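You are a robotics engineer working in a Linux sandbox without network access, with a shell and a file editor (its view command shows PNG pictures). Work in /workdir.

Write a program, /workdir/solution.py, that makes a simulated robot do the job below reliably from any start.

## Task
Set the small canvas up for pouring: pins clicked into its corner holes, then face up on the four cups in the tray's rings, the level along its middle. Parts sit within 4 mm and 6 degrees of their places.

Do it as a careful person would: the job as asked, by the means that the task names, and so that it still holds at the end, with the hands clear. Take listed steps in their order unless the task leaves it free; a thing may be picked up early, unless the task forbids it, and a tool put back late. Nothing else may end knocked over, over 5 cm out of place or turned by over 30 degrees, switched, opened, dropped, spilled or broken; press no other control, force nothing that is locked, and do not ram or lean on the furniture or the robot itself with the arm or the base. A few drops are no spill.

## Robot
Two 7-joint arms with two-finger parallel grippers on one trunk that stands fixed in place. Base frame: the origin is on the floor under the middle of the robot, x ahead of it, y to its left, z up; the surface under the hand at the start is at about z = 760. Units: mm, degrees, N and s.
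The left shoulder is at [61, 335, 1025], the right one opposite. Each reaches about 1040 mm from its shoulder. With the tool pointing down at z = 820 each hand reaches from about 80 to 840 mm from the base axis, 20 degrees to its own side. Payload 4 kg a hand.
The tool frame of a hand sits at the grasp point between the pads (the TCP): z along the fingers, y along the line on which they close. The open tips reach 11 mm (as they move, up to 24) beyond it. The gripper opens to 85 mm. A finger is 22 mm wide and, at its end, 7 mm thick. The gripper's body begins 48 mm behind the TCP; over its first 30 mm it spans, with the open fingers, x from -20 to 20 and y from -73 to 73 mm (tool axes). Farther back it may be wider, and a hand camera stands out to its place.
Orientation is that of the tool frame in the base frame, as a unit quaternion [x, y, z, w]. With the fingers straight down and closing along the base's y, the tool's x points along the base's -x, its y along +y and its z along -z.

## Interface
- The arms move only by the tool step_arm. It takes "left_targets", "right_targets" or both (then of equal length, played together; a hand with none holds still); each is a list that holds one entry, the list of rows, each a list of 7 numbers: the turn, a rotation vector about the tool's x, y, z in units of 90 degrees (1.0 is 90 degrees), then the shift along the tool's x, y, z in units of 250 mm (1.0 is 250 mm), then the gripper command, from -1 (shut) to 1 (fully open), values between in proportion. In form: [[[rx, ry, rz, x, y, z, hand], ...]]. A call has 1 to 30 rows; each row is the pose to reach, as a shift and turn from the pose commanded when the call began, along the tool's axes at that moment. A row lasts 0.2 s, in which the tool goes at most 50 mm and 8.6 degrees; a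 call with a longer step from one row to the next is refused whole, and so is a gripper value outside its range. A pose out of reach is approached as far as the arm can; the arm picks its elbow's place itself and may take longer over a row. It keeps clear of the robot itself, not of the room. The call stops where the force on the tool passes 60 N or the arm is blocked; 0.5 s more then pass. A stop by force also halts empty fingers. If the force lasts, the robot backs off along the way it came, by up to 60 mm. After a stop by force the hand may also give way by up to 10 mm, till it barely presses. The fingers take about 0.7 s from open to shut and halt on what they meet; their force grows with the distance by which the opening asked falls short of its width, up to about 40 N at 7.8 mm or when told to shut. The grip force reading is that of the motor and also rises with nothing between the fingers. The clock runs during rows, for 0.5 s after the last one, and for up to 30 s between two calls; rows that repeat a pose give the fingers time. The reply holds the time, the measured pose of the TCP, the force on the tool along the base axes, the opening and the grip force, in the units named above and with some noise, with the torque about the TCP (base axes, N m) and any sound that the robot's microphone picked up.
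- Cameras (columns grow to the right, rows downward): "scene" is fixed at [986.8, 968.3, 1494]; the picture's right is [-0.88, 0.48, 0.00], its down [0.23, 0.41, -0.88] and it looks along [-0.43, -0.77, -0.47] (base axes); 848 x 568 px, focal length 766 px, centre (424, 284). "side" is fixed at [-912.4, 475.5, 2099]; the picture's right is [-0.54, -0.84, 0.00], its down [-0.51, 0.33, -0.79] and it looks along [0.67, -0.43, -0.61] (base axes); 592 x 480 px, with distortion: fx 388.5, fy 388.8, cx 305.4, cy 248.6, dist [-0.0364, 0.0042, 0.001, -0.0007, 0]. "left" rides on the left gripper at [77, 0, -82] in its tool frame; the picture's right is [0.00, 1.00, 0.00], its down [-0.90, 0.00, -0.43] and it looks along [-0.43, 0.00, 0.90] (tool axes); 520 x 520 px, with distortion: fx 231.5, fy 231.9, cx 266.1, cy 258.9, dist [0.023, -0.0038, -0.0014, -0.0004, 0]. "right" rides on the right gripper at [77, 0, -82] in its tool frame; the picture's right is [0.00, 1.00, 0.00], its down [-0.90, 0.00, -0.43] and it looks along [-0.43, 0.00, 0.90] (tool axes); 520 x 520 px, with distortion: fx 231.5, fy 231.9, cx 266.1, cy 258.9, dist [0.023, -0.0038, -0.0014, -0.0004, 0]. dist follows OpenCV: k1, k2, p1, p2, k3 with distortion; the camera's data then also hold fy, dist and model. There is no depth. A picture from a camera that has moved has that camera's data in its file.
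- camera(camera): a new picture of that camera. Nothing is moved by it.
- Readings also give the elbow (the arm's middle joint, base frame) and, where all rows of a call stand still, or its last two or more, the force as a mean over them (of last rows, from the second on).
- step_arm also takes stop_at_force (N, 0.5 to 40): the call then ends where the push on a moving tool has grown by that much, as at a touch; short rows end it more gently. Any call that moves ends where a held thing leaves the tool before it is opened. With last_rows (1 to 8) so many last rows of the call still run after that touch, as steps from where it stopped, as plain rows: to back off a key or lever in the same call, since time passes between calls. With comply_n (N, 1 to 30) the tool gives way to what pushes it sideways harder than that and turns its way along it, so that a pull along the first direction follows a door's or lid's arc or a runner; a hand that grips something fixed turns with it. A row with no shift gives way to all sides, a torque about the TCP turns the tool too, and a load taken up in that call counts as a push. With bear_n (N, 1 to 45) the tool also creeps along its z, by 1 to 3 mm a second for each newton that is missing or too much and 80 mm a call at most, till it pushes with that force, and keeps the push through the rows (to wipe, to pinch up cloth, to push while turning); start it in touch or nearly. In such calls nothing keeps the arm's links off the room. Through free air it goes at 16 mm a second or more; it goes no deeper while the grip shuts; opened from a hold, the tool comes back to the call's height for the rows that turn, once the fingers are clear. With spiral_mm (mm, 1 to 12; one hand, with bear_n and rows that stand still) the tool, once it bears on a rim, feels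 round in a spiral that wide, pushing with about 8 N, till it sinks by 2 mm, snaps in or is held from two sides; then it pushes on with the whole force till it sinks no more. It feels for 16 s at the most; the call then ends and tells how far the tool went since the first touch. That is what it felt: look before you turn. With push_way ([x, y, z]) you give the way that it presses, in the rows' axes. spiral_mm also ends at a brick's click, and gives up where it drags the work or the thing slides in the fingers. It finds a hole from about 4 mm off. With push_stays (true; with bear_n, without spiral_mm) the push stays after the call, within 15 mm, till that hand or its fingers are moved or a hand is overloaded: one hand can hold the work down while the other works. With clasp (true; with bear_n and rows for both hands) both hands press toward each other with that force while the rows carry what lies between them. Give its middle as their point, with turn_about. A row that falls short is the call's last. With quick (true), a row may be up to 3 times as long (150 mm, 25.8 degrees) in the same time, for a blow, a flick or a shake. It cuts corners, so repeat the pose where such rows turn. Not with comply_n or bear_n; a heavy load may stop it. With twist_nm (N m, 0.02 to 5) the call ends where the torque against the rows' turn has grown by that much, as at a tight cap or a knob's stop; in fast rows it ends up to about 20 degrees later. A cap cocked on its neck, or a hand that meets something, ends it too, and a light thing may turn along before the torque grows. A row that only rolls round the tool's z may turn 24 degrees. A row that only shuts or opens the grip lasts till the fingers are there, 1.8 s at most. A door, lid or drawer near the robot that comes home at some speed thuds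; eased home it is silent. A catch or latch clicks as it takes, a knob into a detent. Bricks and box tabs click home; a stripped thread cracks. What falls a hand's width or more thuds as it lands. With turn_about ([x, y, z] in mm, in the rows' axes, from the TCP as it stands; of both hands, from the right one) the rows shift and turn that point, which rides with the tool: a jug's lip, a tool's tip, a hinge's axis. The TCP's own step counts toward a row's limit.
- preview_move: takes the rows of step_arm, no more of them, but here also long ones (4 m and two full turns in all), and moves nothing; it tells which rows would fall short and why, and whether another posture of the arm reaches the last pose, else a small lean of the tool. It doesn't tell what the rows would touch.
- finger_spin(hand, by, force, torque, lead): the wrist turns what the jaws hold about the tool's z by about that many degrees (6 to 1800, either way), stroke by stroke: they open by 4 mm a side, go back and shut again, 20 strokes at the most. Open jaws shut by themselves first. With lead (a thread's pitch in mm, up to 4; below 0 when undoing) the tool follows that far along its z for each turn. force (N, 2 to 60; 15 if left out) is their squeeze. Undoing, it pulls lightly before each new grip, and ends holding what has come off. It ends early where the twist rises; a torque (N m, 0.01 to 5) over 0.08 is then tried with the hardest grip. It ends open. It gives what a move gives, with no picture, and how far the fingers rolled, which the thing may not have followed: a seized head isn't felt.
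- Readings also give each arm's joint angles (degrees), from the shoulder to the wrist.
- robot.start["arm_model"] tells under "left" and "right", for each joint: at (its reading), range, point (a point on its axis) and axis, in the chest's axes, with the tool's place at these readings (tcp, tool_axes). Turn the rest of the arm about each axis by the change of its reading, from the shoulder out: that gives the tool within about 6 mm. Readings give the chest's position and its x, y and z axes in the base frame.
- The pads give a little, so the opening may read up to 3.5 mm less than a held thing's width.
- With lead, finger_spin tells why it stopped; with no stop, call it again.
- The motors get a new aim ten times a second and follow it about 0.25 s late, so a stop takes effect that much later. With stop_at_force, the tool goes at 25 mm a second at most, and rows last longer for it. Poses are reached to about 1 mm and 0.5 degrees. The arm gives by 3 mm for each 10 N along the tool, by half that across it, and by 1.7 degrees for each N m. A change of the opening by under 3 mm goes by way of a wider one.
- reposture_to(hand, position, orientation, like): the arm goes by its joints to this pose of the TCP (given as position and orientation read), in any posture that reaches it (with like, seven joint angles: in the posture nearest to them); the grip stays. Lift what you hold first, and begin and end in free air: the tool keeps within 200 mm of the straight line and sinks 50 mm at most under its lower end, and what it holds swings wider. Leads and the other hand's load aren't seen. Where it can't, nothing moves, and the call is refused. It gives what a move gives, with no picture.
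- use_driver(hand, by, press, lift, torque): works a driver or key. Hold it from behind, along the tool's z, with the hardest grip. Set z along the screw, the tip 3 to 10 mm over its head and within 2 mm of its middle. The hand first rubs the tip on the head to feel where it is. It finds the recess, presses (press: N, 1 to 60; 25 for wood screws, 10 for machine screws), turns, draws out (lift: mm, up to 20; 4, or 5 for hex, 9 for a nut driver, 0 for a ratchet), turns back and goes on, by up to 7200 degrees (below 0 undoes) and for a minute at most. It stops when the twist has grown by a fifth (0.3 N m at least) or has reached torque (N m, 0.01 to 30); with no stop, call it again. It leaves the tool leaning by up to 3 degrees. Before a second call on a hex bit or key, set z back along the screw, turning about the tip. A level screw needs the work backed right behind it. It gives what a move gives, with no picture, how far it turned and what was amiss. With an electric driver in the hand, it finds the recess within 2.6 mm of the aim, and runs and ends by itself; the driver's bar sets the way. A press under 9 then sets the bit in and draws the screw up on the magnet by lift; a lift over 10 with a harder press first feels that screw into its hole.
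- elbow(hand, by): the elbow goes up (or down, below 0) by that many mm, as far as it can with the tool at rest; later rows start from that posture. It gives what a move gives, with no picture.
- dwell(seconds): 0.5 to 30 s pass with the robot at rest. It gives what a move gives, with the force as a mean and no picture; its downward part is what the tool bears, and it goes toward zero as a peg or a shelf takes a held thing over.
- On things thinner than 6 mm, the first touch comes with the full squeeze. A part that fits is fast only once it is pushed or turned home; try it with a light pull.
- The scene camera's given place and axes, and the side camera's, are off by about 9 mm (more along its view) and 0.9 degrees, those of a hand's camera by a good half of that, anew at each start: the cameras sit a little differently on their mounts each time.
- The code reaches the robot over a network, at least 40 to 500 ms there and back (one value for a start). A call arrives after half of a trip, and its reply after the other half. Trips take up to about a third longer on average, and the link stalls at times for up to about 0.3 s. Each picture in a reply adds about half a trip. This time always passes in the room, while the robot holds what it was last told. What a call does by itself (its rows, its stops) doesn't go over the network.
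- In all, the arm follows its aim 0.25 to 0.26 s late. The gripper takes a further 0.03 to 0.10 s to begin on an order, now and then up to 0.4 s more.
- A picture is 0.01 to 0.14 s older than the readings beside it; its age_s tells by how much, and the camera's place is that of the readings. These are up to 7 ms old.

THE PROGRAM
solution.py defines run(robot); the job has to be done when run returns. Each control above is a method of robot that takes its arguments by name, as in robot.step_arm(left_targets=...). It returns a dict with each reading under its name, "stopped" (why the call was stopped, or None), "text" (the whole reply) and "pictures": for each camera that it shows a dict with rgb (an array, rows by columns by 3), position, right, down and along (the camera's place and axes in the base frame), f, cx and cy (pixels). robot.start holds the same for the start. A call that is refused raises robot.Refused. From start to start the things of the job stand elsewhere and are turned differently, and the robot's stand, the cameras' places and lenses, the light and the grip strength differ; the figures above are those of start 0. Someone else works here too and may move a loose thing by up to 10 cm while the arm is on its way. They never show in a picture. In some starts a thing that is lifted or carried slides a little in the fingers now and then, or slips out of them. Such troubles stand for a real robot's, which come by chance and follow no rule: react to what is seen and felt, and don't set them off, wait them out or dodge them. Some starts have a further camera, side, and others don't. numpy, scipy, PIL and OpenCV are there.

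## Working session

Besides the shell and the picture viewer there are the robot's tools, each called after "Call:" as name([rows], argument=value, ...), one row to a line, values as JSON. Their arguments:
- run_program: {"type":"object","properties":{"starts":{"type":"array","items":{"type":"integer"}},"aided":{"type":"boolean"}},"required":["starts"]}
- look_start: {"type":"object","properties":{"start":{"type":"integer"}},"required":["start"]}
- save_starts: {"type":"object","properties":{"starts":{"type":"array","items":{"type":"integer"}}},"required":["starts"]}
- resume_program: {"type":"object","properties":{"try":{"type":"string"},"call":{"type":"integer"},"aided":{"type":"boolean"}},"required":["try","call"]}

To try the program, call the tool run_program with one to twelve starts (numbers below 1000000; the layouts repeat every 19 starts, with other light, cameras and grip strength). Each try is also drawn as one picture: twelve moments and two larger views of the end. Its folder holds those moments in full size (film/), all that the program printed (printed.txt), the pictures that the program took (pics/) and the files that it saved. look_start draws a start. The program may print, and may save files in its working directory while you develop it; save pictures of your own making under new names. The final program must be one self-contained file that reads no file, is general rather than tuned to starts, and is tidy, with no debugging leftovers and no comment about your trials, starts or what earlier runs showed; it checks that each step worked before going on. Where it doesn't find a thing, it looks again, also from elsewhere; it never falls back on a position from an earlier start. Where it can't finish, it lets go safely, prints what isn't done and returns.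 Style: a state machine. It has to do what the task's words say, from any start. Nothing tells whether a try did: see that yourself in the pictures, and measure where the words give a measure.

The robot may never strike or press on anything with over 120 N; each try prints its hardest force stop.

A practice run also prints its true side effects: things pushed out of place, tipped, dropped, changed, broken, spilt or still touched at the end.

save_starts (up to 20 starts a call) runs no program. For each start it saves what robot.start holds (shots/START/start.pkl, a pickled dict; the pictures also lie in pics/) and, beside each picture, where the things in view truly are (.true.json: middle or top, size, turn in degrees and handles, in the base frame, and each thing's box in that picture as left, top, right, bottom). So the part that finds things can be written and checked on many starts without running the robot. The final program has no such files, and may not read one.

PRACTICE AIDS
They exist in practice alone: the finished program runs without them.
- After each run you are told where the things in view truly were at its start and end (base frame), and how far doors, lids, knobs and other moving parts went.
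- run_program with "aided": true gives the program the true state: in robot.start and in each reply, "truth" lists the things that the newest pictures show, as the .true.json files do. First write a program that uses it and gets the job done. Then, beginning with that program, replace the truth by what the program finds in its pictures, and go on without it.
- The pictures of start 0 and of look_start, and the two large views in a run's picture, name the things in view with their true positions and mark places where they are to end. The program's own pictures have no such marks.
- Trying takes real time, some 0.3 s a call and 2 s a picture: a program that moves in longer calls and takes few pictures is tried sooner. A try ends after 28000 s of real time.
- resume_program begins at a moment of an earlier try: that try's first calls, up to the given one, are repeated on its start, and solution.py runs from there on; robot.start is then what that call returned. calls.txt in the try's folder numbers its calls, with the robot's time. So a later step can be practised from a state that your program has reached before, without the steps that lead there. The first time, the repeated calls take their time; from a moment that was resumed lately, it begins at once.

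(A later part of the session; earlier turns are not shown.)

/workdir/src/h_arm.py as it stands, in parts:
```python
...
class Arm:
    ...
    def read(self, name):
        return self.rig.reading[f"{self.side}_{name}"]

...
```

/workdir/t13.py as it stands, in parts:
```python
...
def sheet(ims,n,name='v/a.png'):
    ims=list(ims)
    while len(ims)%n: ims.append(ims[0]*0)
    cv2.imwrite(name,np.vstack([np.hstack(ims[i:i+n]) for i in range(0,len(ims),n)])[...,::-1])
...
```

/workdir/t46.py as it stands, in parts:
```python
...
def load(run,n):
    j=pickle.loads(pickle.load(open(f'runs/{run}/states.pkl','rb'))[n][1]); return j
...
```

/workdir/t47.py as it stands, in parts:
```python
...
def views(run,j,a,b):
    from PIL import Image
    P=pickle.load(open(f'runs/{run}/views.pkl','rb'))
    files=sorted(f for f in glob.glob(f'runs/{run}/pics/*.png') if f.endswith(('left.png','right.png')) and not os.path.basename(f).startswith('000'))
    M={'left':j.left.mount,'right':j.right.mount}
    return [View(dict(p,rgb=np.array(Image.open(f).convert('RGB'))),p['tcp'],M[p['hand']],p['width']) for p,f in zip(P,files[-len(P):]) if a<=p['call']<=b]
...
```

```bash
cd /workdir && cat src/d_view.py src/j_grips.py
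```

```text
# ---------------------------------------------------------------- pictures

CAMERA_PLACE = np.array([77.0, 0.0, -81.0])
CAMERA_AXES = Rotation.from_matrix(np.array([[0, 1, 0], [-0.9026, 0, -0.4304], [-0.4304, 0, 0.9026]]).T).as_matrix()
USUAL_TINT = np.array([1.03, 1.0, 0.96])


def sample(image, pixels):
    pixels = np.asarray(pixels)
    return ndimage.map_coordinates(image, [pixels[..., 1], pixels[..., 0]], order=1, mode="nearest")


def ramp(values, zero, one):
    return np.clip((values - zero) / (one - zero), 0, 1)


def peak_offset(left, middle, right):
    """Where a parabola through three evenly spaced values has its top."""
    return np.clip(0.5 * (left - right) / np.minimum(left - 2 * middle + right, -1e-6), -1, 1)


def colour_cast(rgb):
    """How a camera's tint differs from the usual one, from a picture in which the grey table fills a good part."""
    pixels = np.asarray(rgb, float).reshape(-1, 3)
    pixels = pixels[(pixels.max(1) < 250) & (pixels[:, 1] > 0.9 * pixels.mean())]
    tints, cast = pixels / pixels[:, 1:2] / USUAL_TINT, np.ones(3)
    for spread in (0.2, 0.12, 0.06):
        cast = np.median(np.vstack([cast, tints[np.abs(tints - cast).max(1) < spread]]), 0)
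    return np.clip(cast, 0.88, 1.12)


def developed(rgb, cast):
    """A picture without its camera's cast, and brightened if it is dark."""
    gains = cast.max() / cast * max(1.0, 100 / np.mean(rgb))
    return np.minimum(np.asarray(rgb) * gains + 0.5, 255).astype(np.uint8)


class View:
    """One picture of a hand camera. `mount` holds that camera's six corrections and is shared.

    A `dazzled` camera is so overexposed that it can't tell pale things from a pale ground.
    """

    def __init__(self, picture, tcp, mount, opening, dazzled=False):
        self.rgb, self.dazzled = np.asarray(picture["rgb"]), dazzled
        axes = np.array([picture["right"], picture["down"], picture["along"]], float).T
        self.tool = Pose(tcp, Rotation.from_matrix(axes).as_matrix() @ CAMERA_AXES.T)
        self.mount = mount
        self.focal = np.array([picture["f"], picture.get("fy", picture["f"])], float)
        self.centre = np.array([picture["cx"], picture["cy"]], float)
        self.dist = np.array(picture.get("dist", np.zeros(5)), float)
        self.size = np.array(self.rgb.shape[1::-1])
        self.tone, self.colour = lru_cache(self._tone), lru_cache(self._colour)
        self.open_sight, finger = np.ones(self.rgb.shape[:2], np.float32), finger_points(opening)
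        for part in (finger, finger * [1, -1, 1], grid([-20, 20], [-45, 45], [-46, -80])):
            self.hide(self.tool.out(part))

    @property
    def eye(self):
        return self.tool @ Pose(CAMERA_PLACE, CAMERA_AXES).nudged(self.mount)

    def project(self, points):
        c = self.eye.into(points)
        depth = np.maximum(c[..., 2], 1.0)
        x, y = np.clip(c[..., 0] / depth, -1.8, 1.8), np.clip(c[..., 1] / depth, -1.8, 1.8)
        k1, k2, p1, p2, k3 = self.dist
        r2 = x * x + y * y
        radial = 1 + r2 * (k1 + r2 * (k2 + r2 * k3))
        u = x * radial + 2 * p1 * x * y + p2 * (r2 + 2 * x * x)
        v = y * radial + 2 * p2 * x * y + p1 * (r2 + 2 * y * y)
        return np.stack([u, v], -1) * self.focal + self.centre

    def rays(self, pixels):
        """Lines of sight in the base frame."""
        if len(pixels) == 0:
            return np.zeros((0, 3))
        xy = cv2.undistortPoints(((pixels - self.centre) / self.focal)[:, None], np.eye(3), self.dist)[:, 0]
        return unit(np.c_[xy, np.ones(len(xy))]) @ self.eye.R.T

    def inside(self, pixels, border=3):
        return ((pixels >= border) & (pixels < self.size - 1 - border)).all(-1)

    def sees(self, pixels):
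        """Which pixels lie in the picture and are not hidden."""
        return self.inside(pixels) & (sample(self.open_sight, pixels) > 0.9)

    def hide(self, corners):
        """From now on, don't heed the part of the picture that a convex body covers."""
        hull = cv2.convexHull(np.round(self.project(corners)).astype(np.int32))
        cv2.fillConvexPoly(self.open_sight, hull, 0.0)
        cv2.polylines(self.open_sight, [hull], True, 0.0, 5)

    @cached_property
    def planes(self):
        return cv2.GaussianBlur(self.rgb.astype(np.float32), (0, 0), 0.7).transpose(2, 0, 1).copy()

    @property
    def tints(self):
        """Warmth (how far red leads over blue), and hue from 0 (red) to 1 (yellow)."""
        r, g, b = self.planes
        return (r - b) / (r + 20), (g - b) / np.maximum(r - b, 1)

    def _tone(self, name):
        """A grey picture in which things of one colour stand out bright."""
        r, g, b = self.planes
        return {"white": lambda: np.minimum(r, b), "any": lambda: np.minimum(r, b), "dark": lambda: -g,
                "warm": lambda: r - b, "wood": lambda: -b, "blue": lambda: -r, "red": lambda: r - g,
                "yellow": lambda: 200 * (g - b) / (g + b + 60)}[name]()

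    def _colour(self, name):
        """From 0 to 1, how surely each pixel has that colour."""
        warmth, hue = self.tints
        r, g, b = self.planes
        return {"orange": lambda: ramp(warmth, 0.1, 0.3) * ramp(hue, 0.05, 0.12) * ramp(hue, 0.62, 0.5),
                "wood": lambda: ramp(warmth, 0.1, 0.3) * ramp(hue, 0.3, 0.45) * ramp(warmth, 0.7, 0.6),
                "yellow": lambda: ramp(warmth, 0.22, 0.36) * ramp(hue, 0.62, 0.72) * ramp(warmth + hue, 1.1, 1.25),
                "green": lambda: ramp((g - b) / (g + 20), 0.3, 0.45) * ramp((g - r) / (g + 20), 0.0, 0.08),
                "blue": lambda: ramp(warmth, -0.12, -0.25),
                "red": lambda: ramp((r - g) / (r + 20), 0.26, 0.4) * ramp(warmth, 0.2, 0.3) * ramp(hue, 0.18, 0.1),
                }[name]()

    @cached_property
    def red_outline(self):
        """Pixels on the rims of red things, moved to where the red falls off most steeply."""
        mask = (self.colour("red") > 0.5).astype(np.uint8)
        contours = cv2.findContours(mask, cv2.RETR_EXTERNAL, cv2.CHAIN_APPROX_NONE)[0]
        points = np.vstack([np.zeros((0, 2))] + [c[:, 0] for c in contours if len(c) > 14])
        points = points[self.inside(points, 4)]
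        soft = cv2.GaussianBlur(mask.astype(np.float32), (0, 0), 1.2)
        normals = -unit(np.stack([sample(g, points) for g in np.gradient(soft)[::-1]], -1))
        steps = np.arange(-3.0, 3.6, 0.5)
        values = sample(self.tone("red"), points[:, None] + steps[:, None] * normals[:, None])
        fall = values[:, :-2] - values[:, 2:]
        best = fall[:, 1:-1].argmax(1) + 1
        left, middle, right = (fall[np.arange(len(best)), best + i] for i in (-1, 0, 1))
        shift = steps[best + 1] + 0.5 * peak_offset(left, middle, right)
        return (points + shift[:, None] * normals)[(middle >= np.maximum(left, right)) & (middle > 6)]


def clearest(views):
    return [view for view in views if not view.dazzled] or views


class Chart:
    """Pictures laid onto one level plane and seen from above."""

    CELL = 2.5

    def __init__(self, views, z, centre=(620, 0), half=(340, 660)):
        xs, ys = (np.arange(c - h, c + h, self.CELL) for c, h in zip(centre, half))
        self.places = grid(xs, ys, [z]).reshape(len(xs), len(ys), 3)
        self.views = views
        self.pixels = [view.project(self.places).astype(np.float32) for view in views]
        self.seen = [view.sees(pixels) for view, pixels in zip(views, self.pixels)]

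    def layers(self, picture_of):
        return [cv2.remap(picture_of(view), pixels, None, cv2.INTER_LINEAR)
                for view, pixels in zip(self.views, self.pixels)]

    def mean(self, layers):
        total = np.sum([layer * seen for layer, seen in zip(layers, self.seen)], 0)
        return (total / np.maximum(np.sum(self.seen, 0), 1)).astype(np.float32)

    def colour(self, name):
        return self.mean(self.layers(lambda view: view.colour(name)))

    def relief(self, tone):
        """From -1 to 1, how much darker or brighter each place is than those round it, whatever the exposure."""
        return self.mean([np.tanh((layer - cv2.GaussianBlur(layer, (0, 0), 4)) / 5)
                          for layer in self.layers(lambda view: view.tone(tone))])

    def peaks(self, image, least):
        """Places where the image is brightest in its neighbourhood, the brightest first."""
        tops = (image == ndimage.maximum_filter(image, 9)) & (image > least)
        return self.places[tops][np.argsort(-image[tops])]

    def stencil(self, radius):
        steps = np.arange(-(radius // self.CELL), radius // self.CELL + 1) * self.CELL
        return grid(steps, steps, [0]).reshape(len(steps), len(steps), 3)

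    def match(self, image, pattern, radius, yaws, may_lie=None):
        """Where and how turned the image is bright on a pattern's first area and dark on its second."""
        stencil, best = self.stencil(radius), (-np.inf, Pose())
        barred = np.where(may_lie(self.places), 0, -np.inf) if may_lie else 0
        for yaw in yaws:
            own = np.abs(stencil @ rot_z(yaw))
            bright, dark = pattern(own[..., 0], own[..., 1])
            kernel = (bright / bright.sum() - dark / dark.sum()).astype(np.float32)
            score = cv2.filter2D(image, -1, kernel, borderType=cv2.BORDER_CONSTANT) + barred
            cell = np.unravel_index(score.argmax(), score.shape)
            if score[cell] > best[0]:
                best = float(score[cell]), Pose(self.places[cell], rot_z(yaw))
        return best


# ---------------------------------------------------------------- ways to hold things

@dataclass
class Grip:
    """A way to take a thing: the tool's pose, the opening to come with, the thing's pose in the shut hand,
    its width there, by how much less than that the fingers are told to shut, and how far off that width may be."""
    tool: Pose
    opening: float
    hold: Pose
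    merit: float = 0.0
    width: float = 0.0
    squeeze: float = OPEN
    play: float = 3.5


def reach_ease(arm, pose, lift=45.0):
    """How easily the arm comes down on a pose from above (minus infinity: not at all)."""
    return arm.kin.plan([pose.raised(lift), pose])[0]


def clear_grips(arm, grips, blocks, least=0.8, lift=45.0):
    """The grips that the arm can reach with that much room to spare, about the best first."""
    grips = sorted(grips, key=lambda grip: -grip.merit)
    for first in range(0, len(grips), 48):
        batch, rated = grips[first:first + 48], []
        rooms = np.minimum(*(hand_room(blocks, [grip.tool for grip in batch], [grip.opening - shut for grip in batch])
                             for shut in (0, 7)))
        for grip, room in zip(batch, rooms):
            ease = reach_ease(arm, grip.tool, lift) if room >= least else -np.inf
            if np.isfinite(ease):
                rated.append(replace(grip, merit=grip.merit + 0.2 * ease + 2 * min(room, 4)))
        yield from sorted(rated, key=lambda grip: -grip.merit)


def placings(hold, pose, opening, yaws=range(0, 360, 15)):
    """Ways to bring a held thing to a pose, turned about the vertical as suits the arm."""
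    return [Grip(Pose(pose.p, rot_z(yaw) @ pose.R) @ hold.inv(), opening, hold) for yaw in yaws]


def pin_grips(pin, leans, depths=(7, 4.5), sways=(0,), slides=(0,)):
    """Grips across a pin's head. With a positive lean the fingers point toward the needle and stop short of the
    flange, so that the pin can be stood in a hole. The depth is how far their lowest corner reaches past the axis."""
    rolls = sways if abs(pin.R[2, 0]) < 0.7 else range(0, 360, 20)
    approaches = ((32, 0, 0), (25, 0, -3), (25, 3, -5), (25, -3, -5), (25, 6, -25), (25, -6, -25))
    for lean, camera, roll, depth, slide in product(leans, (180, 0), rolls, depths, slides):
        R = hand_down(camera, lean if camera == 0 else -lean)
        cos, sin = heading(lean)[:2]
        tips = np.array([np.sign(lean) * (10.3 - 11 * cos) + slide, 0, 11 * abs(sin) - depth])
        tool = Pose(tips - tip_reach(2 * PIN_RADIUS) * R[:, 2], R)
        placed = pin @ Pose(R=turn([1, 0, 0], roll)) @ tool
        for opening, shift, cost in approaches if placed.R[2, 2] < -0.45 else ():
            merit = 3 * depth - 0.3 * abs(lean - leans[0]) + 4 * (camera == 180) - 10 * abs(placed.R[2, 1]) - abs(slide)
            yield Grip(placed.shifted(shift * placed.R[:, 1]), opening, tool.inv(), merit + cost, 2 * PIN_RADIUS)


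def pin_end_grips(pin):
    """Grips between knob and needle, for a pin that lies close alongside something."""
    for yaw, lean, aside, opening in product((90, -90), (0, 12, -12, 24, -24), (0, 3.5, -3.5, 6, -6), (52, 45)):
        R, length = hand_down(yaw, lean), PIN_HALF + PIN_TIP
        tips = np.array([(PIN_TIP - PIN_HALF) / 2, aside, 11 * abs(np.sin(np.radians(lean))) - 7])
        tool = Pose(tips - tip_reach(length) * R[:, 2], R)
        yield Grip(pin @ tool, opening, tool.inv(), 0.5 * opening - 20 - abs(aside) - 0.3 * abs(lean), length, 5)


def pin_touches(pin):
    """Ways to rest one fingertip on a pin's knob and the other on its flange."""
    top = Pose(pin.p + (PIN_RADIUS + 9 * abs(pin.R[2, 0])) * UP, rot_z(pin.yaw))
    for yaw, aside, lean in product((90, -90), (0, 3, -3), (0, 10, -10, 20, -20)):
        R = turn([0, 1, 0], lean) @ hand_down(yaw)
        tips = np.array([0.5, aside, 15 * abs(np.sin(np.radians(lean)))])
        yield Grip(top @ Pose(tips - tip_reach(16) * R[:, 2], R), 16, Pose(), -abs(aside) - abs(lean))


def pin_presses(knob):
    """Ways to put the shut fingertips on a pin's knob."""
    for yaw, lean in product(range(0, 360, 30), (0, 12, 24, 36)):
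        R = hand_down(yaw, lean)
        yield Grip(Pose(knob - R @ [-11.0 * np.sign(lean), 0, tip_reach(0)], R), 8, Pose(), -0.3 * lean)


def cup_grips(cup):
    for yaw, lean, opening in product(range(0, 360, 20), (0, 10, 20, 30), (72, 62)):
        R = hand_down(yaw, lean)
        tips = (CUP_HALF - 24 + 5 * np.sin(np.radians(lean))) * UP
        tool = Pose(tips - tip_reach(2 * CUP_TOP + 6) * R[:, 2], R)
        yield Grip(cup @ tool, opening, tool.inv(), 0.3 * opening - 0.35 * lean, 2 * CUP_TOP + 7, 12, 4.5)


def tipped_cup_grips(cup):
    """Grips across a cup that lies on its side; the more the fingers point toward its rim, the better."""
    flat = rot_z(azimuth(-cup.R[:, 2]))
    for lean, camera, sway, opening in product((40, 50, 30, 20, 0, -20), (180, 0), (0, 20, -20), (74, 64)):
        R = turn(cup.R[:, 2], sway) @ flat @ hand_down(camera, lean if camera == 0 else -lean)
        tool = Pose(cup.out([0, 0, 5]) + (11 - tip_reach(50)) * R[:, 2], R)
        merit = 0.3 * opening - 0.5 * abs(lean - 45) + 4 * (camera == 180) - 0.3 * abs(sway)
        yield Grip(tool, opening, tool.inv() @ cup, merit, 52, 12, 4.5)


def bar_grips(canvas):
    """Grips from above across a bar of the canvas's frame."""
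    for side, camera, lean, opening in product((0, 90, 180, 270), (90, -90), (0, 15, -15), (50, 42)):
        on_long_bar = side % 180 == 90
        R = hand_down(side + camera, lean)
        tips = (CANVAS[int(on_long_bar)] - BAR / 2) * heading(side) + (11 * abs(np.sin(np.radians(lean))) - 4) * UP
        tool = Pose(tips - tip_reach(BAR) * R[:, 2], R)
        yield Grip(canvas @ tool, opening, tool.inv(), 8 * on_long_bar + 0.5 * opening - 0.4 * abs(lean), BAR)


def edge_grip(canvas, side, swing, up, aside=0.0, dip=0.0):
    """A grip that pinches an edge of the canvas between two pins. Where the canvas lies low, the fingers dip:
    the lower one reaches under the edge, and the hand has to come level before the grip is as planned."""
    out, top = heading(side), np.sign(canvas.R[2, 2]) * UP
    edge = CANVAS[int(side % 180 == 90)] * out + aside * np.cross(UP, out)
    way = -heading(side + swing)
    level = np.array([np.cross(up * top, way), up * top, way]).T
    tool = Pose(edge - 26 * out - tip_reach(2 * CANVAS[2]) * way, level)
    opening, R = 44 + max(0.0, dip - 27), turn(np.cross(top, way), dip) @ level
    dipped = Pose(edge - CANVAS[2] * top + (opening / 2 - 5) * up * R[:, 1] + R[:, 2], R)
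    return Grip(canvas @ (dipped if dip else tool), opening, tool.inv(), -0.5 * abs(swing) - 0.2 * abs(aside) - 0.6 * dip,
                2 * CANVAS[2])


def edge_grips(canvas):
    """All ways to pinch the canvas by an edge."""
    slants = [(swing, 0) for swing in (0, 15, -15)] + [(0, dip) for dip in (18, 27, 36, 45)]
    return [edge_grip(canvas, side, swing, up, aside, dip) for side, (swing, dip), up, aside
            in product((0, 90, 180, 270), slants, (1, -1), (0, 15, -15, 30, -30))]


def rolling(tool, way):
    """Half a turn about the fingers, in steps."""
    return [tool @ Pose(R=rot_z(way * angle)) for angle in range(0, 181, 20)]


def hands_apart(one, other):
    """The gap between two half-open hands in these poses."""
    return np.linalg.norm(one.out(hand_points(45))[:, None] - other.out(hand_points(45)), axis=-1).min()


def level_grips(level, places=(0, 12, -12)):
    """Grips from above across the level, however it lies."""
    height, flat = np.abs(level.R[2]) @ LEVEL, Pose(level.p, rot_z(level.yaw))
    for place, yaw, lean, gap, spare in product(places, (0, 180), (0, 10, -10, 20, -20, 30, -30), (24, 11), (3, 10)):
        R = hand_down(yaw, lean)
        tips = np.array([place, 0, spare - height + 11 * abs(np.sin(np.radians(lean)))])
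        tool = flat @ Pose(tips - tip_reach(level_width(level)) * R[:, 2], R)
        merit = 0.4 * gap - spare - 0.35 * abs(lean) - 0.3 * abs(place - places[0])
        if spare < height:
            yield Grip(tool, level_width(level) + gap, tool.inv() @ level, merit, level_width(level))


def level_width(level):
    """How wide the level is between fingers that come from above."""
    return 2 * (LEVEL[1] if upright(level) else LEVEL[2])
```

```bash
cd /workdir && ls runs | tail -15; cat lg.sh; cat st.sh; grep -n "STATE\|state\|SETB" runs/038_start100011/log.txt | head -80
```

```text
035_start2008
036_start2008
037_start2005
038_start100007
038_start100010
038_start100011
038_start100012
038_start100014
038_start100015
038_start100016
038_start100020
038_start100025
038_start100032
038_start100051
038_start5003
#!/bin/bash
# lg.sh RUN FROM TO : log lines between calls
awk -v a=$2 -v b=${3:-99999} '{ if ($1 ~ /^[0-9]+$/) n=$1; if (n>=a && n<=b) print }' runs/$1*/log.txt | sed 's/  */ /g; s/\[ /[/g; s/ \]/]/g' | cut -c1-${W:-230}
#!/bin/bash
# states and setbacks of runs
for d in runs/$1*; do echo -n "$d: "; grep -E "^(==|!!)" $d/log.txt | grep -v CHOOSE | sed 's/ real.*//; s/^== //' | tr '\n' ';' | sed 's/PICK_/p/g; s/PLACE_/l/g; s/SEAT_/s/g; s/_CANVAS//g'; echo; done
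```

```bash
cd /workdir && cat harness.py; cat dev_stub.py; cat ed.py; cat t46.py t47.py; cat pm.py
```

```text
"""Dev only: runs the job with logging, snapshots for resume, and optional hooks from cfg.py."""
from dev import *
import lib,traceback,copy,importlib,builtins
def fmt(P):
    if P is None: return 'None'
    if isinstance(P,Pose): return '<%.1f %.1f %.1f y%.1f e%.1f z%.1f>'%(*P.p,P.yaw,np.degrees(np.arcsin(np.clip(P.R[2,0],-1,1))),angle_between(P.R[:,2],UP))
    if isinstance(P,(list,tuple)): return '['+' '.join(fmt(x) for x in P)+']'
    if isinstance(P,(float,np.floating)): return '%.2f'%P
    return str(P)
def snapshot(job):
    rb=job.rig.robot; rd=job.rig.reading; job.rig.robot=None; job.rig.reading={k:v for k,v in rd.items() if k not in('pictures','truth')}
    b=pickle.dumps(job); job.rig.robot=rb; job.rig.reading=rd; return b
def play(robot):
    import cfg
    s=int(os.getcwd().split('start')[-1].split('_')[0]); job=None; base=0
    if robot.start.get('t',1)>0.5:
        snaps={}
        for f in sorted(glob.glob(f'/workdir/runs/*_start{s}*/states.pkl')): 
            for n,(t,b) in pickle.load(open(f,'rb')).items():
                if n==cfg.CALL and (not cfg.TRY or cfg.TRY in f): snaps[f]=(t,b)
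        t,b=snaps[sorted(snaps)[-1]]; job=pickle.loads(b); job.state=State[t]; base=getattr(cfg,'BASE',0) or cfg.CALL
    px=Proxy(robot,base)
    if job is None: job=Job(px)
    else:
        job.rig.robot=px
        for a in job.arms: a.__dict__.setdefault('cast',np.ones(3)); a.__dict__.setdefault('dazzled',False)
    depth=[0]
    def spy(owner,name,label=None):
        f=getattr(owner,name)
        def g(*a,**k):
            depth[0]+=1
            try: r=f(*a,**k)
            finally: depth[0]-=1
            if not depth[0]: px.note('   >',name,getattr(a[0],'__name__','') if a else '',('from '+fmt(a[1])) if len(a)>1 and isinstance(a[1],Pose) else '',fmt(r))
            return r
        setattr(owner,name,g)
    for n in [n for n in dir(lib) if n.startswith(('find_','fit','refit'))]: spy(lib,n)
    spy(PinOutlines,'fit')
    if not hasattr(Arm,'look0'): Arm.look0=Arm.look
    def look(a):
        v=Arm.look0(a); tr=px.pics[-1].get('truth')
        for b in job.arms:
            if tr and b.held:
                P=b.pose@b.hold; c=P.out([6,0,0]) if b.held=='pin' else P.p
                ts=[t for t in tr if t['name'].endswith(b.held) and np.linalg.norm(t['centre']-c)<60]
                if ts:
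                    t=min(ts,key=lambda t:np.linalg.norm(t['centre']-c)); px.note('   T held',b.held,'err(own axes)',P.R.T@(t['centre']-c),'true yaw/tilt',t['yaw'],t['tilt'],'mine',fmt(P))
        return v
    Arm.look=look
    lib.print=lambda *a:(px.note('!!',*a),builtins.print(px.n,*a))
    states={}; t0=time.time()
    if hasattr(cfg,'before'): cfg.before(job,px,s)
    while job.state is not State.DONE:
        states[px.n]=(job.state.name,snapshot(job)); pickle.dump(states,open('states.pkl','wb'))
        px.tag=job.state.name; px.note('==',px.n,job.state.name,'real %.0f'%(time.time()-t0))
        if hasattr(cfg,'stop') and cfg.stop(job,px,s) or px.n>750 or time.time()-t0>1800: break
        try: job.advance()
        except Exception: px.note(traceback.format_exc()); builtins.print(traceback.format_exc()[-500:]); break
    if hasattr(cfg,'after'): cfg.after(job,px,s)
    px.note('== END',px.n); builtins.print('calls',px.n,'setbacks',job.setbacks,'real %.0f'%(time.time()-t0))
import sys; sys.path.insert(0,'/workdir')
import harness
def run(robot): harness.play(robot)
class F:
    def __init__(s,n):
        import glob; s.p=glob.glob(f'/workdir/src/{n}*')[0]; s.s=open(s.p).read()
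    def r(s,a,b,n=1):
        assert a in s.s,('missing',a[:70]); assert n!=1 or s.s.count(a)==1,('many',a[:70]); s.s=s.s.replace(a,b); return s
    def b(s,a,b,new):
        i=s.s.index(a); j=s.s.index(b,i) if b else len(s.s); s.s=s.s[:i]+new+s.s[j:]; return s
    def __enter__(s): return s
    def __exit__(s,t,*a):
        if t is None: open(s.p,'w').write(s.s)
from dev import *
def load(run,n):
    j=pickle.loads(pickle.load(open(f'runs/{run}/states.pkl','rb'))[n][1]); return j
if __name__=='__main__':
    import lib
    j=load('026_start4012',447); sc=j.scene; arm=j.right; hold=arm.hold; print(hold.p,hold.R)
    for x, y, yaw in product((-1, 1), (-1, 1), (0, 90, 180, 270)):
        held_end = rot_z(yaw)[:, 0] * np.sign(hold.inv().p[0])
        place = np.array([x, y, 0]) * (CANVAS - 30) * np.abs(np.cross(UP, held_end)) + held_end * (CANVAS - 39)
        t=sc.level_place() @ Pose(place, rot_z(yaw)) @ hold.inv()
        print(x,y,yaw,t.p.round(),t.R[:,2].round(1),t.R[:,0].round(1),hand_room(sc.blocks(),[t,t],[46,39]).round(1),[reach_ease(a,t) for a in j.arms])
from t46 import *
from t13 import *
def views(run,j,a,b):
    from PIL import Image
    P=pickle.load(open(f'runs/{run}/views.pkl','rb'))
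    files=sorted(f for f in glob.glob(f'runs/{run}/pics/*.png') if f.endswith(('left.png','right.png')) and not os.path.basename(f).startswith('000'))
    M={'left':j.left.mount,'right':j.right.mount}
    return [View(dict(p,rgb=np.array(Image.open(f).convert('RGB'))),p['tcp'],M[p['hand']],p['width']) for p,f in zip(P,files[-len(P):]) if a<=p['call']<=b]
def fm(P): return 'None' if P is None else '<%.1f %.1f %.1f y%.1f e%.1f z%.1f>'%(*P.p,P.yaw,np.degrees(np.arcsin(np.clip(P.R[2,0],-1,1))),angle_between(P.R[:,2],UP))
if __name__=='__main__':
    run='026_start3027'; j=load(run,473)
    for a,b in((473,492),(501,521)):
        V=views(run,j,a,b); print(len(V))
        for p,s in canvas_fits(V): print(fm(p),round(s,2))
        print('prior',[fm(x) if isinstance(x,Pose) else x for x in refit(canvas_face_shape,j.scene.canvas,V,[4,4,2,2,2,3])])
    ch=Chart(V,864,half=(260,500)); im=ch.mean(ch.layers(lambda v:v.tone('white')))
    top=cv2.resize(cv2.cvtColor(np.clip(im,0,255).astype(np.uint8),cv2.COLOR_GRAY2RGB)[::-1,::-1],(1040,520))
    sheet([top,np.hstack([V[2].rgb,V[6].rgb])],1)
"""pm.py RUN FROM TO [cols] [scale]: montage of a run's own pictures by file number"""
import sys,glob,os
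from PIL import Image,ImageDraw
run=glob.glob(f'/workdir/runs/{sys.argv[1]}*')[0]
sel=sys.argv[2]
fs=sorted(f for f in glob.glob(run+'/pics/*.png') if f.endswith(('left.png','right.png')))
num=lambda f:int(os.path.basename(f).split('_')[0])
if '-' in sel: a,b=map(int,sel.split('-')); fs=[f for f in fs if a<=num(f)<=b]
else: fs=[f for f in fs if num(f) in set(map(int,sel.split(',')))]
cols=int(sys.argv[3]) if len(sys.argv)>3 else 4; sc=float(sys.argv[4]) if len(sys.argv)>4 else 0.6
w=int(520*sc); h=int(400*sc); im=Image.new('RGB',(cols*w,-(-len(fs)//cols)*h))
for i,f in enumerate(fs):
    p=Image.open(f).convert('RGB').crop((0,0,520,400)).resize((w,h),Image.LANCZOS); ImageDraw.Draw(p).text((2,2),os.path.basename(f)[:-4],fill=(255,0,255)); im.paste(p,(i%cols*w,i//cols*h))
im.save('/workdir/v/a.png'); print(len(fs),im.size)
```

```bash
cd /workdir && grep -E "^(==|!!)" runs/038_start100011/log.txt | grep -v CHOOSE | head -60 | cut -c1-120 | tr '\n' ';'; echo; grep -n "LAY_LEVEL" runs/038_start100011/log.txt
```

```text
== 0 SURVEY real 0;== 49 PICK_PIN real 237;== 69 SEAT_PIN real 295;== 81 PRESS_PIN real 328;== 90 PICK_PIN real 346;== 110 SEAT_PIN real 394;== 122 PICK_PIN real 417;== 137 TURN_PIN real 450;== 142 PICK_PIN real 461;== 160 SEAT_PIN real 497;== 170 PRESS_PIN real 514;== 180 PICK_PIN real 533;== 194 TURN_PIN real 567;== 201 PICK_PIN real 587;== 219 SEAT_PIN real 620;== 237 PICK_CUP real 656;== 251 PLACE_CUP real 680;== 265 PICK_CUP real 700;== 276 PLACE_CUP real 716;== 288 PICK_CUP real 733;== 299 PLACE_CUP real 749;== 311 PICK_CUP real 769;== 323 PLACE_CUP real 784;== 337 LIFT_CANVAS real 805;== 357 PASS_CANVAS real 834;== 369 LAY_CANVAS real 866;== 382 CHECK real 890;== 389 PICK_LEVEL real 902;== 403 LAY_LEVEL real 921;!! LAY_LEVEL: the right hand doesn't come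 to its place;== 413 RECOVER real 944;== 415 SURVEY real 949;== 435 LEAVE_LEVEL real 1060;== 439 REGRIP_CANVAS real 1081;== 455 SURVEY real 1110;== 473 PICK_CUP real 1192;!! PICK_CUP: the tray is out of reach;== 473 RECOVER real 1192;== 475 SURVEY real 1212;== 492 PICK_CUP real 1263;!! PICK_CUP: the tray is out of reach;== 492 RECOVER real 1263;== 494 SURVEY real 1275;== 511 PICK_CUP real 1329;!! PICK_CUP: the tray is out of reach;== 511 RECOVER real 1329;== 513 SURVEY real 1341;== 530 PICK_CUP real 1390;!! PICK_CUP: the tray is out of reach;== 530 RECOVER real 1390;== 532 SURVEY real 1405;== 549 PICK_CUP real 1463;!! PICK_CUP: the tray is out of reach;== 549 RECOVER real 1463;== 551 SURVEY real 1479;== 568 PICK_CUP real 1534;!! PICK_CUP: the tray is out of reach;== 568 RECOVER real 1534;== 570 SURVEY real 1548;== 587 PICK_CUP real 1603;
538:== 403 LAY_LEVEL real 921
541:406 camera right #98 LAY_LEVEL
551:!! LAY_LEVEL: the right hand doesn't come to its place
```

```bash
cd /workdir && W=200 ./lg.sh 038_start100011 389 416; python pm.py 038_start100011 95-99 4 0.8
```

```text
389 camera left #94 CHECK
 > refit canvas_face_shape from <669.9 -49.6 855.4 y90.1 e0.2 z179.7> [<670.1 -50.1 854.6 y90.1 e0.1 z179.9> 0.97]
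== 389 CHOOSE real 902
== 389 PICK_LEVEL real 902
390 step l 11 t814 [399.6 409.8 1059.] yaw0 z0 F [0.1 0.4 -0.1] w 50.4 0.0 [-20 6 -8 98 1 76 12] 
391 step r 7 t816 [431. -340.2 915.6] yaw20 z0 F [0.2 0.6 -0.8] w 35.9 0.1 [12 18 18 112 -7 51 29] 
392 camera right #95 PICK_LEVEL
393 step r 10 t819 [488.4 -316.6 926.9] yaw40 z25 F [0. -0.3 0.5] w 36.5 0.0 [20 39 17 80 4 83 34] 
394 camera right #96 PICK_LEVEL
 > find_level [<485.0 -321.9 783.8 y72.5 e0.6 z0.7> 1.56]
 > find_level [None 0.00]
395 step r 15 t825 [487.5 -319.6 878.4] yaw-41 z11 F [0.8 1. -0.7] w 42.6 0.0 [28 37 36 96 -16 64 -28] 
396 step r 14 t828 [485.8 -321.6 839.8] yaw-107 z0 F [-0. 0.1 -0.3] w 42.0 0.2 [33 38 48 108 -37 51 -73] 
397 camera right #97 PICK_LEVEL
 > fit level_shape from <485.0 -321.9 783.8 y72.5 e0.6 z0.7> [<485.1 -322.1 783.8 y72.5 e0.6 z0.7> 0.53]
398 step r 5 t830 [484.5 -321.6 809.6] yaw-107 z0 F [0.1 -0.5 -0.1] w 42.5 0.1 [31 41 45 111 -40 46 -70] 
399 step r 2 t832 [485.8 -322.7 808.7] yaw-108 z0 F [0.3 -0.3 -0.8] w 42.5 0.1 [31 41 45 110 -40 46 -71] 
400 step r 2 t833 [485. -321.5 809.1] yaw-107 z0 F [-0.5 -0.3 0.5] w 42.5 0.1 [32 41 46 110 -41 46 -70] 
401 step r 3 t834 [485.1 -321.8 795.2] yaw-107 z0 F [-0.7 0. -0.4] w 42.0 0.0 [31 43 45 111 -42 45 -69] 
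402 step r 3 t836 [484.9 -322. 795.1] yaw-108 z0 F [-0.1 0.2 -0.2] w 18.0 38.6 [31 43 45 111 -42 45 -69] 
403 step r 2 t837 [484.5 -321.4 820.7] yaw-108 z0 F [-0.3 0. -0.9] w 18.0 38.3 [33 40 48 110 -39 48 -72] 
== 403 LAY_LEVEL real 921
404 step r 13 t840 [567.5 -202. 911.9] yaw-91 z5 F [0.2 -0.1 -0.5] w 18.0 38.5 [38 45 47 77 -31 76 -82] 
405 step r 12 t844 [669.9 -50.5 915.2] yaw-90 z1 F [-0.1 -0.1 1.3] w 18.0 39.0 [36 61 42 36 -36 91 -102] 
406 camera right #98 LAY_LEVEL
 T held level err(own axes) [0.39 -0.09 -22.86] true yaw/tilt -90.0 2 mine <669.9 -50.4 903.9 y90.4 e0.1 z0.1>
 > refit level_shape from <669.9 -50.4 903.9 y90.4 e0.1 z0.1> [<669.9 -50.4 903.9 y90.4 e0.1 z0.1> 0.13]
407 step r 3 t845 [671. -50.7 906.] yaw-90 z1 F [-1.5 -1.1 5.8] w 18.0 38.9 [36 61 42 38 -36 89 -101] 
408 step r 2 t846 [671.5 -50.1 904.5] yaw-90 z1 F [-1. -1.2 12.9] w 18.0 38.7 [36 62 42 36 -35 90 -102] 
409 step r 2 t848 [670.9 -49.8 904.3] yaw-90 z1 F [-1.4 -1.6 17.] w 18.0 38.1 [36 62 42 37 -35 89 -102] 
410 step r 2 t849 [670.3 -49.8 904.1] yaw-90 z1 F [-0.3 -1.9 22.8] w 18.0 39.0 [36 62 42 37 -35 89 -102] 
411 step r 2 t850 [670. -50.1 904.] yaw-90 z1 F [-2.2 -1.3 26.3] w 18.0 38.1 [36 61 42 38 -35 89 -102] 
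412 step r 2 t851 [670.8 -49.6 903.9] yaw-90 z1 F [-2.5 -2.7 31.3] w 18.0 38.8 [36 62 42 37 -35 90 -102] 
413 step r 2 t852 [671. -49.9 903.7] yaw-90 z1 F [-4. -1.8 35.7] w 18.0 39.0 [36 62 42 37 -35 90 -102] 
!! LAY_LEVEL: the right hand doesn't come to its place
== 413 RECOVER real 944
414 step l 3 t854 [400.3 409.7 1059.2] yaw-0 z0 F [0. 0.1 -0.] w 64.5 0.0 [-20 6 -8 97 1 76 12] 
415 step r 3 t856 [669.6 -51.1 923.9] yaw-90 z2 F [0.4 0.2 -0.6] w 18.0 38.7 [34 62 41 31 -35 95 -104] 
== 415 SURVEY real 949
416 step r 13 t859 [593.8 -245.1 998.1] yaw-48 z5 F [0.2 1. -1.1] w 18.0 39.0 [26 38 38 68 -26 84 -38] Traceback (most recent call last):
    fh = fp.fileno()
         ^^^^^^^^^
AttributeError: '_idat' object has no attribute 'fileno'

During handling of the above exception, another exception occurred:

Traceback (most recent call last):
  File "/workdir/pm.py", line 14, in <module>
    im.save('/workdir/v/a.png'); print(len(fs),im.size)
    ~~~~~~~^^^^^^^^^^^^^^^^^^^^
ValueError: cannot write empty image
```

View /workdir/v/a.png

```bash
cd /workdir && cat > t60.py <<'E'
import glob,re,numpy as np
for f in sorted(glob.glob('runs/0[2-3]*/log.txt')):
    L=open(f).read().split('\n'); seen=set()
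    for i,l in enumerate(L):
        m=re.search(r'T held (\w+) err\(own axes\) \[(.*?)\] true yaw/tilt (\S+) (\S+) mine (.*)',l)
        if m:
            e=np.array(m.group(2).split(),float)
            if np.linalg.norm(e)>4 or (m.group(1)=='level' and 'LAY_LEVEL' in L[i-1] and float(m.group(4))>3):
                st=L[i-1].split()[-1]
                if (m.group(1),st) in seen or st=='SURVEY': continue
                seen.add((m.group(1),st))
                nx=[x for x in L[i+1:i+6] if 'fit' in x and ('level' in x or 'cup' in x or 'canvas' in x or 'pin' in x)]
                print(f.split('/')[1],st,m.group(1),e,m.group(3),m.group(4),nx[0].split()[-1] if nx else '')
E
timeout 100 python t60.py | cut -c1-150 | tail -50; echo; grep -h -A3 "camera.*LAY_LEVEL" runs/0[23]*/log.txt | grep "refit level" | awk '{print $NF}' | sort | tr '\n' ' '; echo;  grep -h -A3 "camera.*STAND_LEVEL" runs/0[23]*/log.txt | grep "refit level" | awk '{print $NF}' | sort | tr '\n' ' '; ls runs/038_start100011/pics | tail -3;  ls runs/038_start100011/pics | wc -l
```

```text
020_start0 LAY_CANVAS canvas [-0.23  5.18 -0.14] -99.0 180 0.93]
020_start0 PICK_CUP canvas [9.61 1.13 0.1 ] 0.0 90 0.93]
020_start0 PLACE_CUP cup [ 4.84 -0.1  -1.67] 103.0 30 0.19]
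020_start0 z0.3> canvas [ 9.61  1.13 -0.  ] 0.0 90 0.19]
020_start0 z0.1> canvas [ 9.03  0.81 -0.28] 0.0 90 0.83]
020_start0 PLACE_CUP canvas [ 9.06  0.91 -0.38] 0.0 90 0.84]
020_start0 z0.0> canvas [ 9.06  0.91 -0.38] 0.0 90 0.83]
020_start3 LAY_CANVAS canvas [-3.16  3.15  0.71] 90.0 180 0.90]
021_start1 LAY_LEVEL level [ 2.01 -0.1   8.  ] 90.0 0 0.79]
025_start4000 PICK_CUP canvas [ 33.08  -5.02 -17.09] -4.0 92 0.88]
025_start4036 PASS_CANVAS canvas [ 0.5  -0.03 -6.33] -90.0 1 0.64]
026_start3027 PASS_CANVAS canvas [ 1.04 -0.14 -7.6 ] -90.0 1 0.79]
026_start4012 PASS_CANVAS canvas [ 0.48  0.13 -9.16] 90.0 2 0.63]
026_start4012 LAY_CANVAS canvas [-1.73 -4.69  0.11] 92.0 180 0.93]
027_start30 LAY_CANVAS canvas [ 0.68  4.68 -0.57] -96.0 180 0.95]
031_start2005 TURN_PIN pin [-10.96  -1.82  -0.67] 4.0 90 0.79]
038_start100011 LAY_LEVEL level [  0.39  -0.09 -22.86] -90.0 2 0.13]
038_start100020 LAY_LEVEL level [ 0.49 -0.08 -4.45] 90.0 1 1.00]
038_start100025 TURN_PIN pin [ 5.93 -0.05 -4.09] 134.0 90 0.00]
038_start100032 PLACE_CUP cup [ 0.14 -0.37 -5.1 ] -167.0 1 0.94]
038_start100051 LAY_CANVAS canvas [0.96 6.75 0.4 ] -93.0 180 0.91]

0.00] 0.13] 0.68] 0.78] 0.79] 0.79] 0.80] 0.80] 0.81] 0.83] 0.83] 0.84] 0.85] 0.85] 0.85] 0.85] 0.85] 0.86] 0.86] 0.86] 0.86] 0.86] 0.95] 1.00] 1.00] 1.00] 1.00] 1.00] 1.00] 1.00] 1.00] 1.00] 1.00] 1.00] 1.00] 1.00] 1.00] 1.00] 
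0.00] 0.00] 0.00] 0.74] 695_left.png
698_left.json
698_left.png
348
```

```bash
cd /workdir && W=260 ./lg.sh 038_start100011 416 500 | grep -v " step \| camera " | head -50; cat runs/038_start100011/*.txt | grep -i -A14 "truly\|end" | tail -5 | cut -c1-300; ls runs/038_start100011
```

```text
 T held level err(own axes) [1.88 0.38 -22.] true yaw/tilt 0.0 8 mine <529.3 -408.8 1049.0 y179.7 e1.1 z1.2>
 T held level err(own axes) [1.98 0.28 -22.1] true yaw/tilt 0.0 8 mine <529.4 -408.9 1049.1 y179.7 e1.1 z1.2>
 T held level err(own axes) [1.88 0.28 -22.1] true yaw/tilt 0.0 8 mine <529.3 -408.9 1049.1 y179.7 e1.1 z1.2>
 T held level err(own axes) [1.34 0.42 -22.67] true yaw/tilt 0.0 7 mine <528.6 -408.7 1049.7 y179.7 e0.7 z0.7>
 T held level err(own axes) [1.82 -0.2 -22.01] true yaw/tilt 0.0 3 mine <455.2 -356.4 1049.1 y-179.8 e-4.2 z4.3>
 T held level err(own axes) [1.26 -0.13 -21.58] true yaw/tilt 0.0 1 mine <605.4 -356.1 1047.6 y-179.6 e-7.7 z7.7>
 T held level err(own axes) [1.83 0.17 -22.09] true yaw/tilt 0.0 1 mine <607.0 -106.0 1049.1 y-179.9 e-7.3 z7.3>
 T held level err(own axes) [1.6 0.04 -22.73] true yaw/tilt 0.0 3 mine <455.0 -106.0 1049.8 y179.7 e-4.1 z4.1>
 > find_canvas <709.5 -33.2 840.0 y106.6 e3.4 z168.5>
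 > find_cork <535.3 210.5 776.0 y89.9 e0.0 z0.0>
 > find_cups [<613.0 -131.4 797.0 y-179.9 e-80.1 z99.7>]
== 435 CHOOSE real 1060
== 435 LEAVE_LEVEL real 1060
== 439 CHOOSE real 1081
== 439 REGRIP_CANVAS real 1081
 > refit canvas_face_shape from <709.5 -33.2 840.0 y106.6 e3.4 z168.5> [<709.5 -33.4 840.1 y106.6 e3.5 z168.6> 0.96]
== 455 SURVEY real 1110
 T held canvas err(own axes) [0.69 0.13 -0.65] true yaw/tilt 60.0 180 mine <671.5 -339.5 884.3 y60.1 e0.5 z179.5>
 T held canvas err(own axes) [0.68 0.13 0.35] true yaw/tilt 60.0 180 mine <671.5 -339.5 884.3 y60.1 e0.5 z179.5>
 T held canvas err(own axes) [0.73 0.22 0.35] true yaw/tilt 60.0 180 mine <671.4 -339.5 884.3 y60.1 e0.5 z179.5>
 T held canvas err(own axes) [0.56 0.32 -0.65] true yaw/tilt 60.0 180 mine <671.4 -339.3 884.3 y60.1 e0.5 z179.5>
 T held canvas err(own axes) [0.37 0.15 0.04] true yaw/tilt 60.0 180 mine <671.7 -339.2 885.0 y60.2 e0.2 z179.6>
 T held canvas err(own axes) [0.73 0.13 0.32] true yaw/tilt 60.0 180 mine <671.5 -339.6 884.3 y60.1 e0.2 z179.8>
 > find_tray <670.0 -50.0 776.0 y90.0 e0.0 z0.0>
 > fit tray_shape from <670.0 -50.0 776.0 y90.0 e0.0 z0.0> [<670.8 -49.7 776.0 y89.9 e0.0 z0.0> 0.65]
 > find_cups [<730.0 33.9 797.3 y-0.0 e0.8 z1.5> <612.4 35.5 796.7 y0.0 e-0.5 z0.6> <612.5 -132.0 797.0 y179.9 e-80.7 z99.1> <743.4 -115.8 799.3 y161.1 e-86.7 z92.6>]
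== 473 CHOOSE real 1192
== 473 PICK_CUP real 1192
!! PICK_CUP: the tray is out of reach
== 473 RECOVER real 1192
== 475 SURVEY real 1212
 T held canvas err(own axes) [0.26 -0.06 -0.03] true yaw/tilt 60.0 180 mine <670.9 -339.3 884.0 y59.5 e0.1 z179.9>
 T held canvas err(own axes) [0.4 -0.03 -0.13] true yaw/tilt 60.0 180 mine <670.8 -339.4 883.9 y59.5 e0.1 z179.9>
 T held canvas err(own axes) [0.4 -0.03 -0.13] true yaw/tilt 60.0 180 mine <670.8 -339.4 883.9 y59.5 e0.1 z179.9>
 T held canvas err(own axes) [-0.23 0.09 0.06] true yaw/tilt 60.0 180 mine <671.0 -338.8 884.1 y59.7 e0.0 z180.0>
 T held canvas err(own axes) [0.04 0.08 0.05] true yaw/tilt 60.0 180 mine <670.9 -339.0 884.0 y59.6 e-0.0 z180.0>
 T held canvas err(own axes) [-0.01 0.08 0.06] true yaw/tilt 60.0 180 mine <670.9 -339.0 884.1 y59.7 e0.0 z180.0>
 > find_tray <670.0 -50.0 776.0 y90.0 e0.0 z0.0>
 > fit tray_shape from <670.0 -50.0 776.0 y90.0 e0.0 z0.0> [<670.9 -49.4 776.0 y89.9 e0.0 z0.0> 0.66]
 > find_cups [<730.1 34.2 797.5 y-0.0 e0.7 z1.1> <612.4 35.6 797.2 y0.0 e-0.6 z0.7> <612.5 -131.8 796.8 y179.9 e-80.6 z99.3> <743.3 -115.4 800.1 y161.9 e-86.7 z92.7>]
== 492 CHOOSE real 1263
== 492 PICK_CUP real 1263
!! PICK_CUP: the tray is out of reach
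== 492 RECOVER real 1263
== 494 SURVEY real 1275
 T held canvas err(own axes) [0.02 0.22 0.73] true yaw/tilt 60.0 180 mine <670.8 -339.9 884.7 y60.1 e-0.1 z179.8>
 T held canvas err(own axes) [-0.16 0.27 0.48] true yaw/tilt 60.0 180 mine <670.8 -339.7 884.5 y60.1 e-0.2 z179.8>
568 PICK_CUP: the tray is out of reach
587 PICK_CUP: the tray is out of reach
606 PICK_CUP: the tray is out of reach
625 PICK_CUP: the tray is out of reach
calls 644 setbacks 10 real 1805
calls.txt
film
film.png
log.txt
pics
printed.txt
solution.py
states.pkl
views.pkl
```

```bash
cd /workdir && cat > t61.py <<'E'
from t47 import *
run='038_start100011'; j=load(run,473)
V=views(run,j,455,473); print(len(V))
sheet([np.hstack([V[-1].rgb[:400],V[-2].rgb[:400]])],1)
E
timeout 200 python t61.py; grep -n "def sheet" -A8 t13.py; cat lib.py | head -20; cat build.py
```

```text
6
5:def sheet(ims,n,name='v/a.png'):
6-    ims=list(ims)
7-    while len(ims)%n: ims.append(ims[0]*0)
8-    cv2.imwrite(name,np.vstack([np.hstack(ims[i:i+n]) for i in range(0,len(ims),n)])[...,::-1])
9-if __name__=='__main__':
10-    ims=[]
11-    for s,tag,name,half in((3,'level0','pocket level',105),(18,'level0','pocket level',105),(18,'canvas0','small canvas',135)):
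12-        V,M=views_of(RUNS[s]); ims+=[crop(v,things(s,name)[0]['centre'],half,400) for v in V if v.tag==tag]
13-    P=[]
import glob,os,pickle,json,time
for _f in sorted(glob.glob('/workdir/src/*.py')):
    exec(compile(open(_f).read(),_f,'exec'))
np.set_printoptions(precision=2,suppress=True,linewidth=200)
def start(s): return pickle.load(open(f'/workdir/shots/{s}/start.pkl','rb'))
def truth(s):
    seen={}
    for f in glob.glob(f'/workdir/shots/{s}/pics/*.true.json'):
        for t in json.load(open(f))['things']: seen[(t['name'],tuple(t['centre']))]=t
    return [seen[k] for k in sorted(seen)]
import glob,re
text=''
for f in sorted(glob.glob('/workdir/src/*.py')):
    s=open(f).read().strip('\n')
    text+=('\n\n' if f.endswith('a_geom.py') else '\n\n\n' if text else '')+s
open('/workdir/solution.py','w').write(text+'\n')
print(len(text.splitlines()),'lines; longest',max(map(len,text.splitlines())))
```

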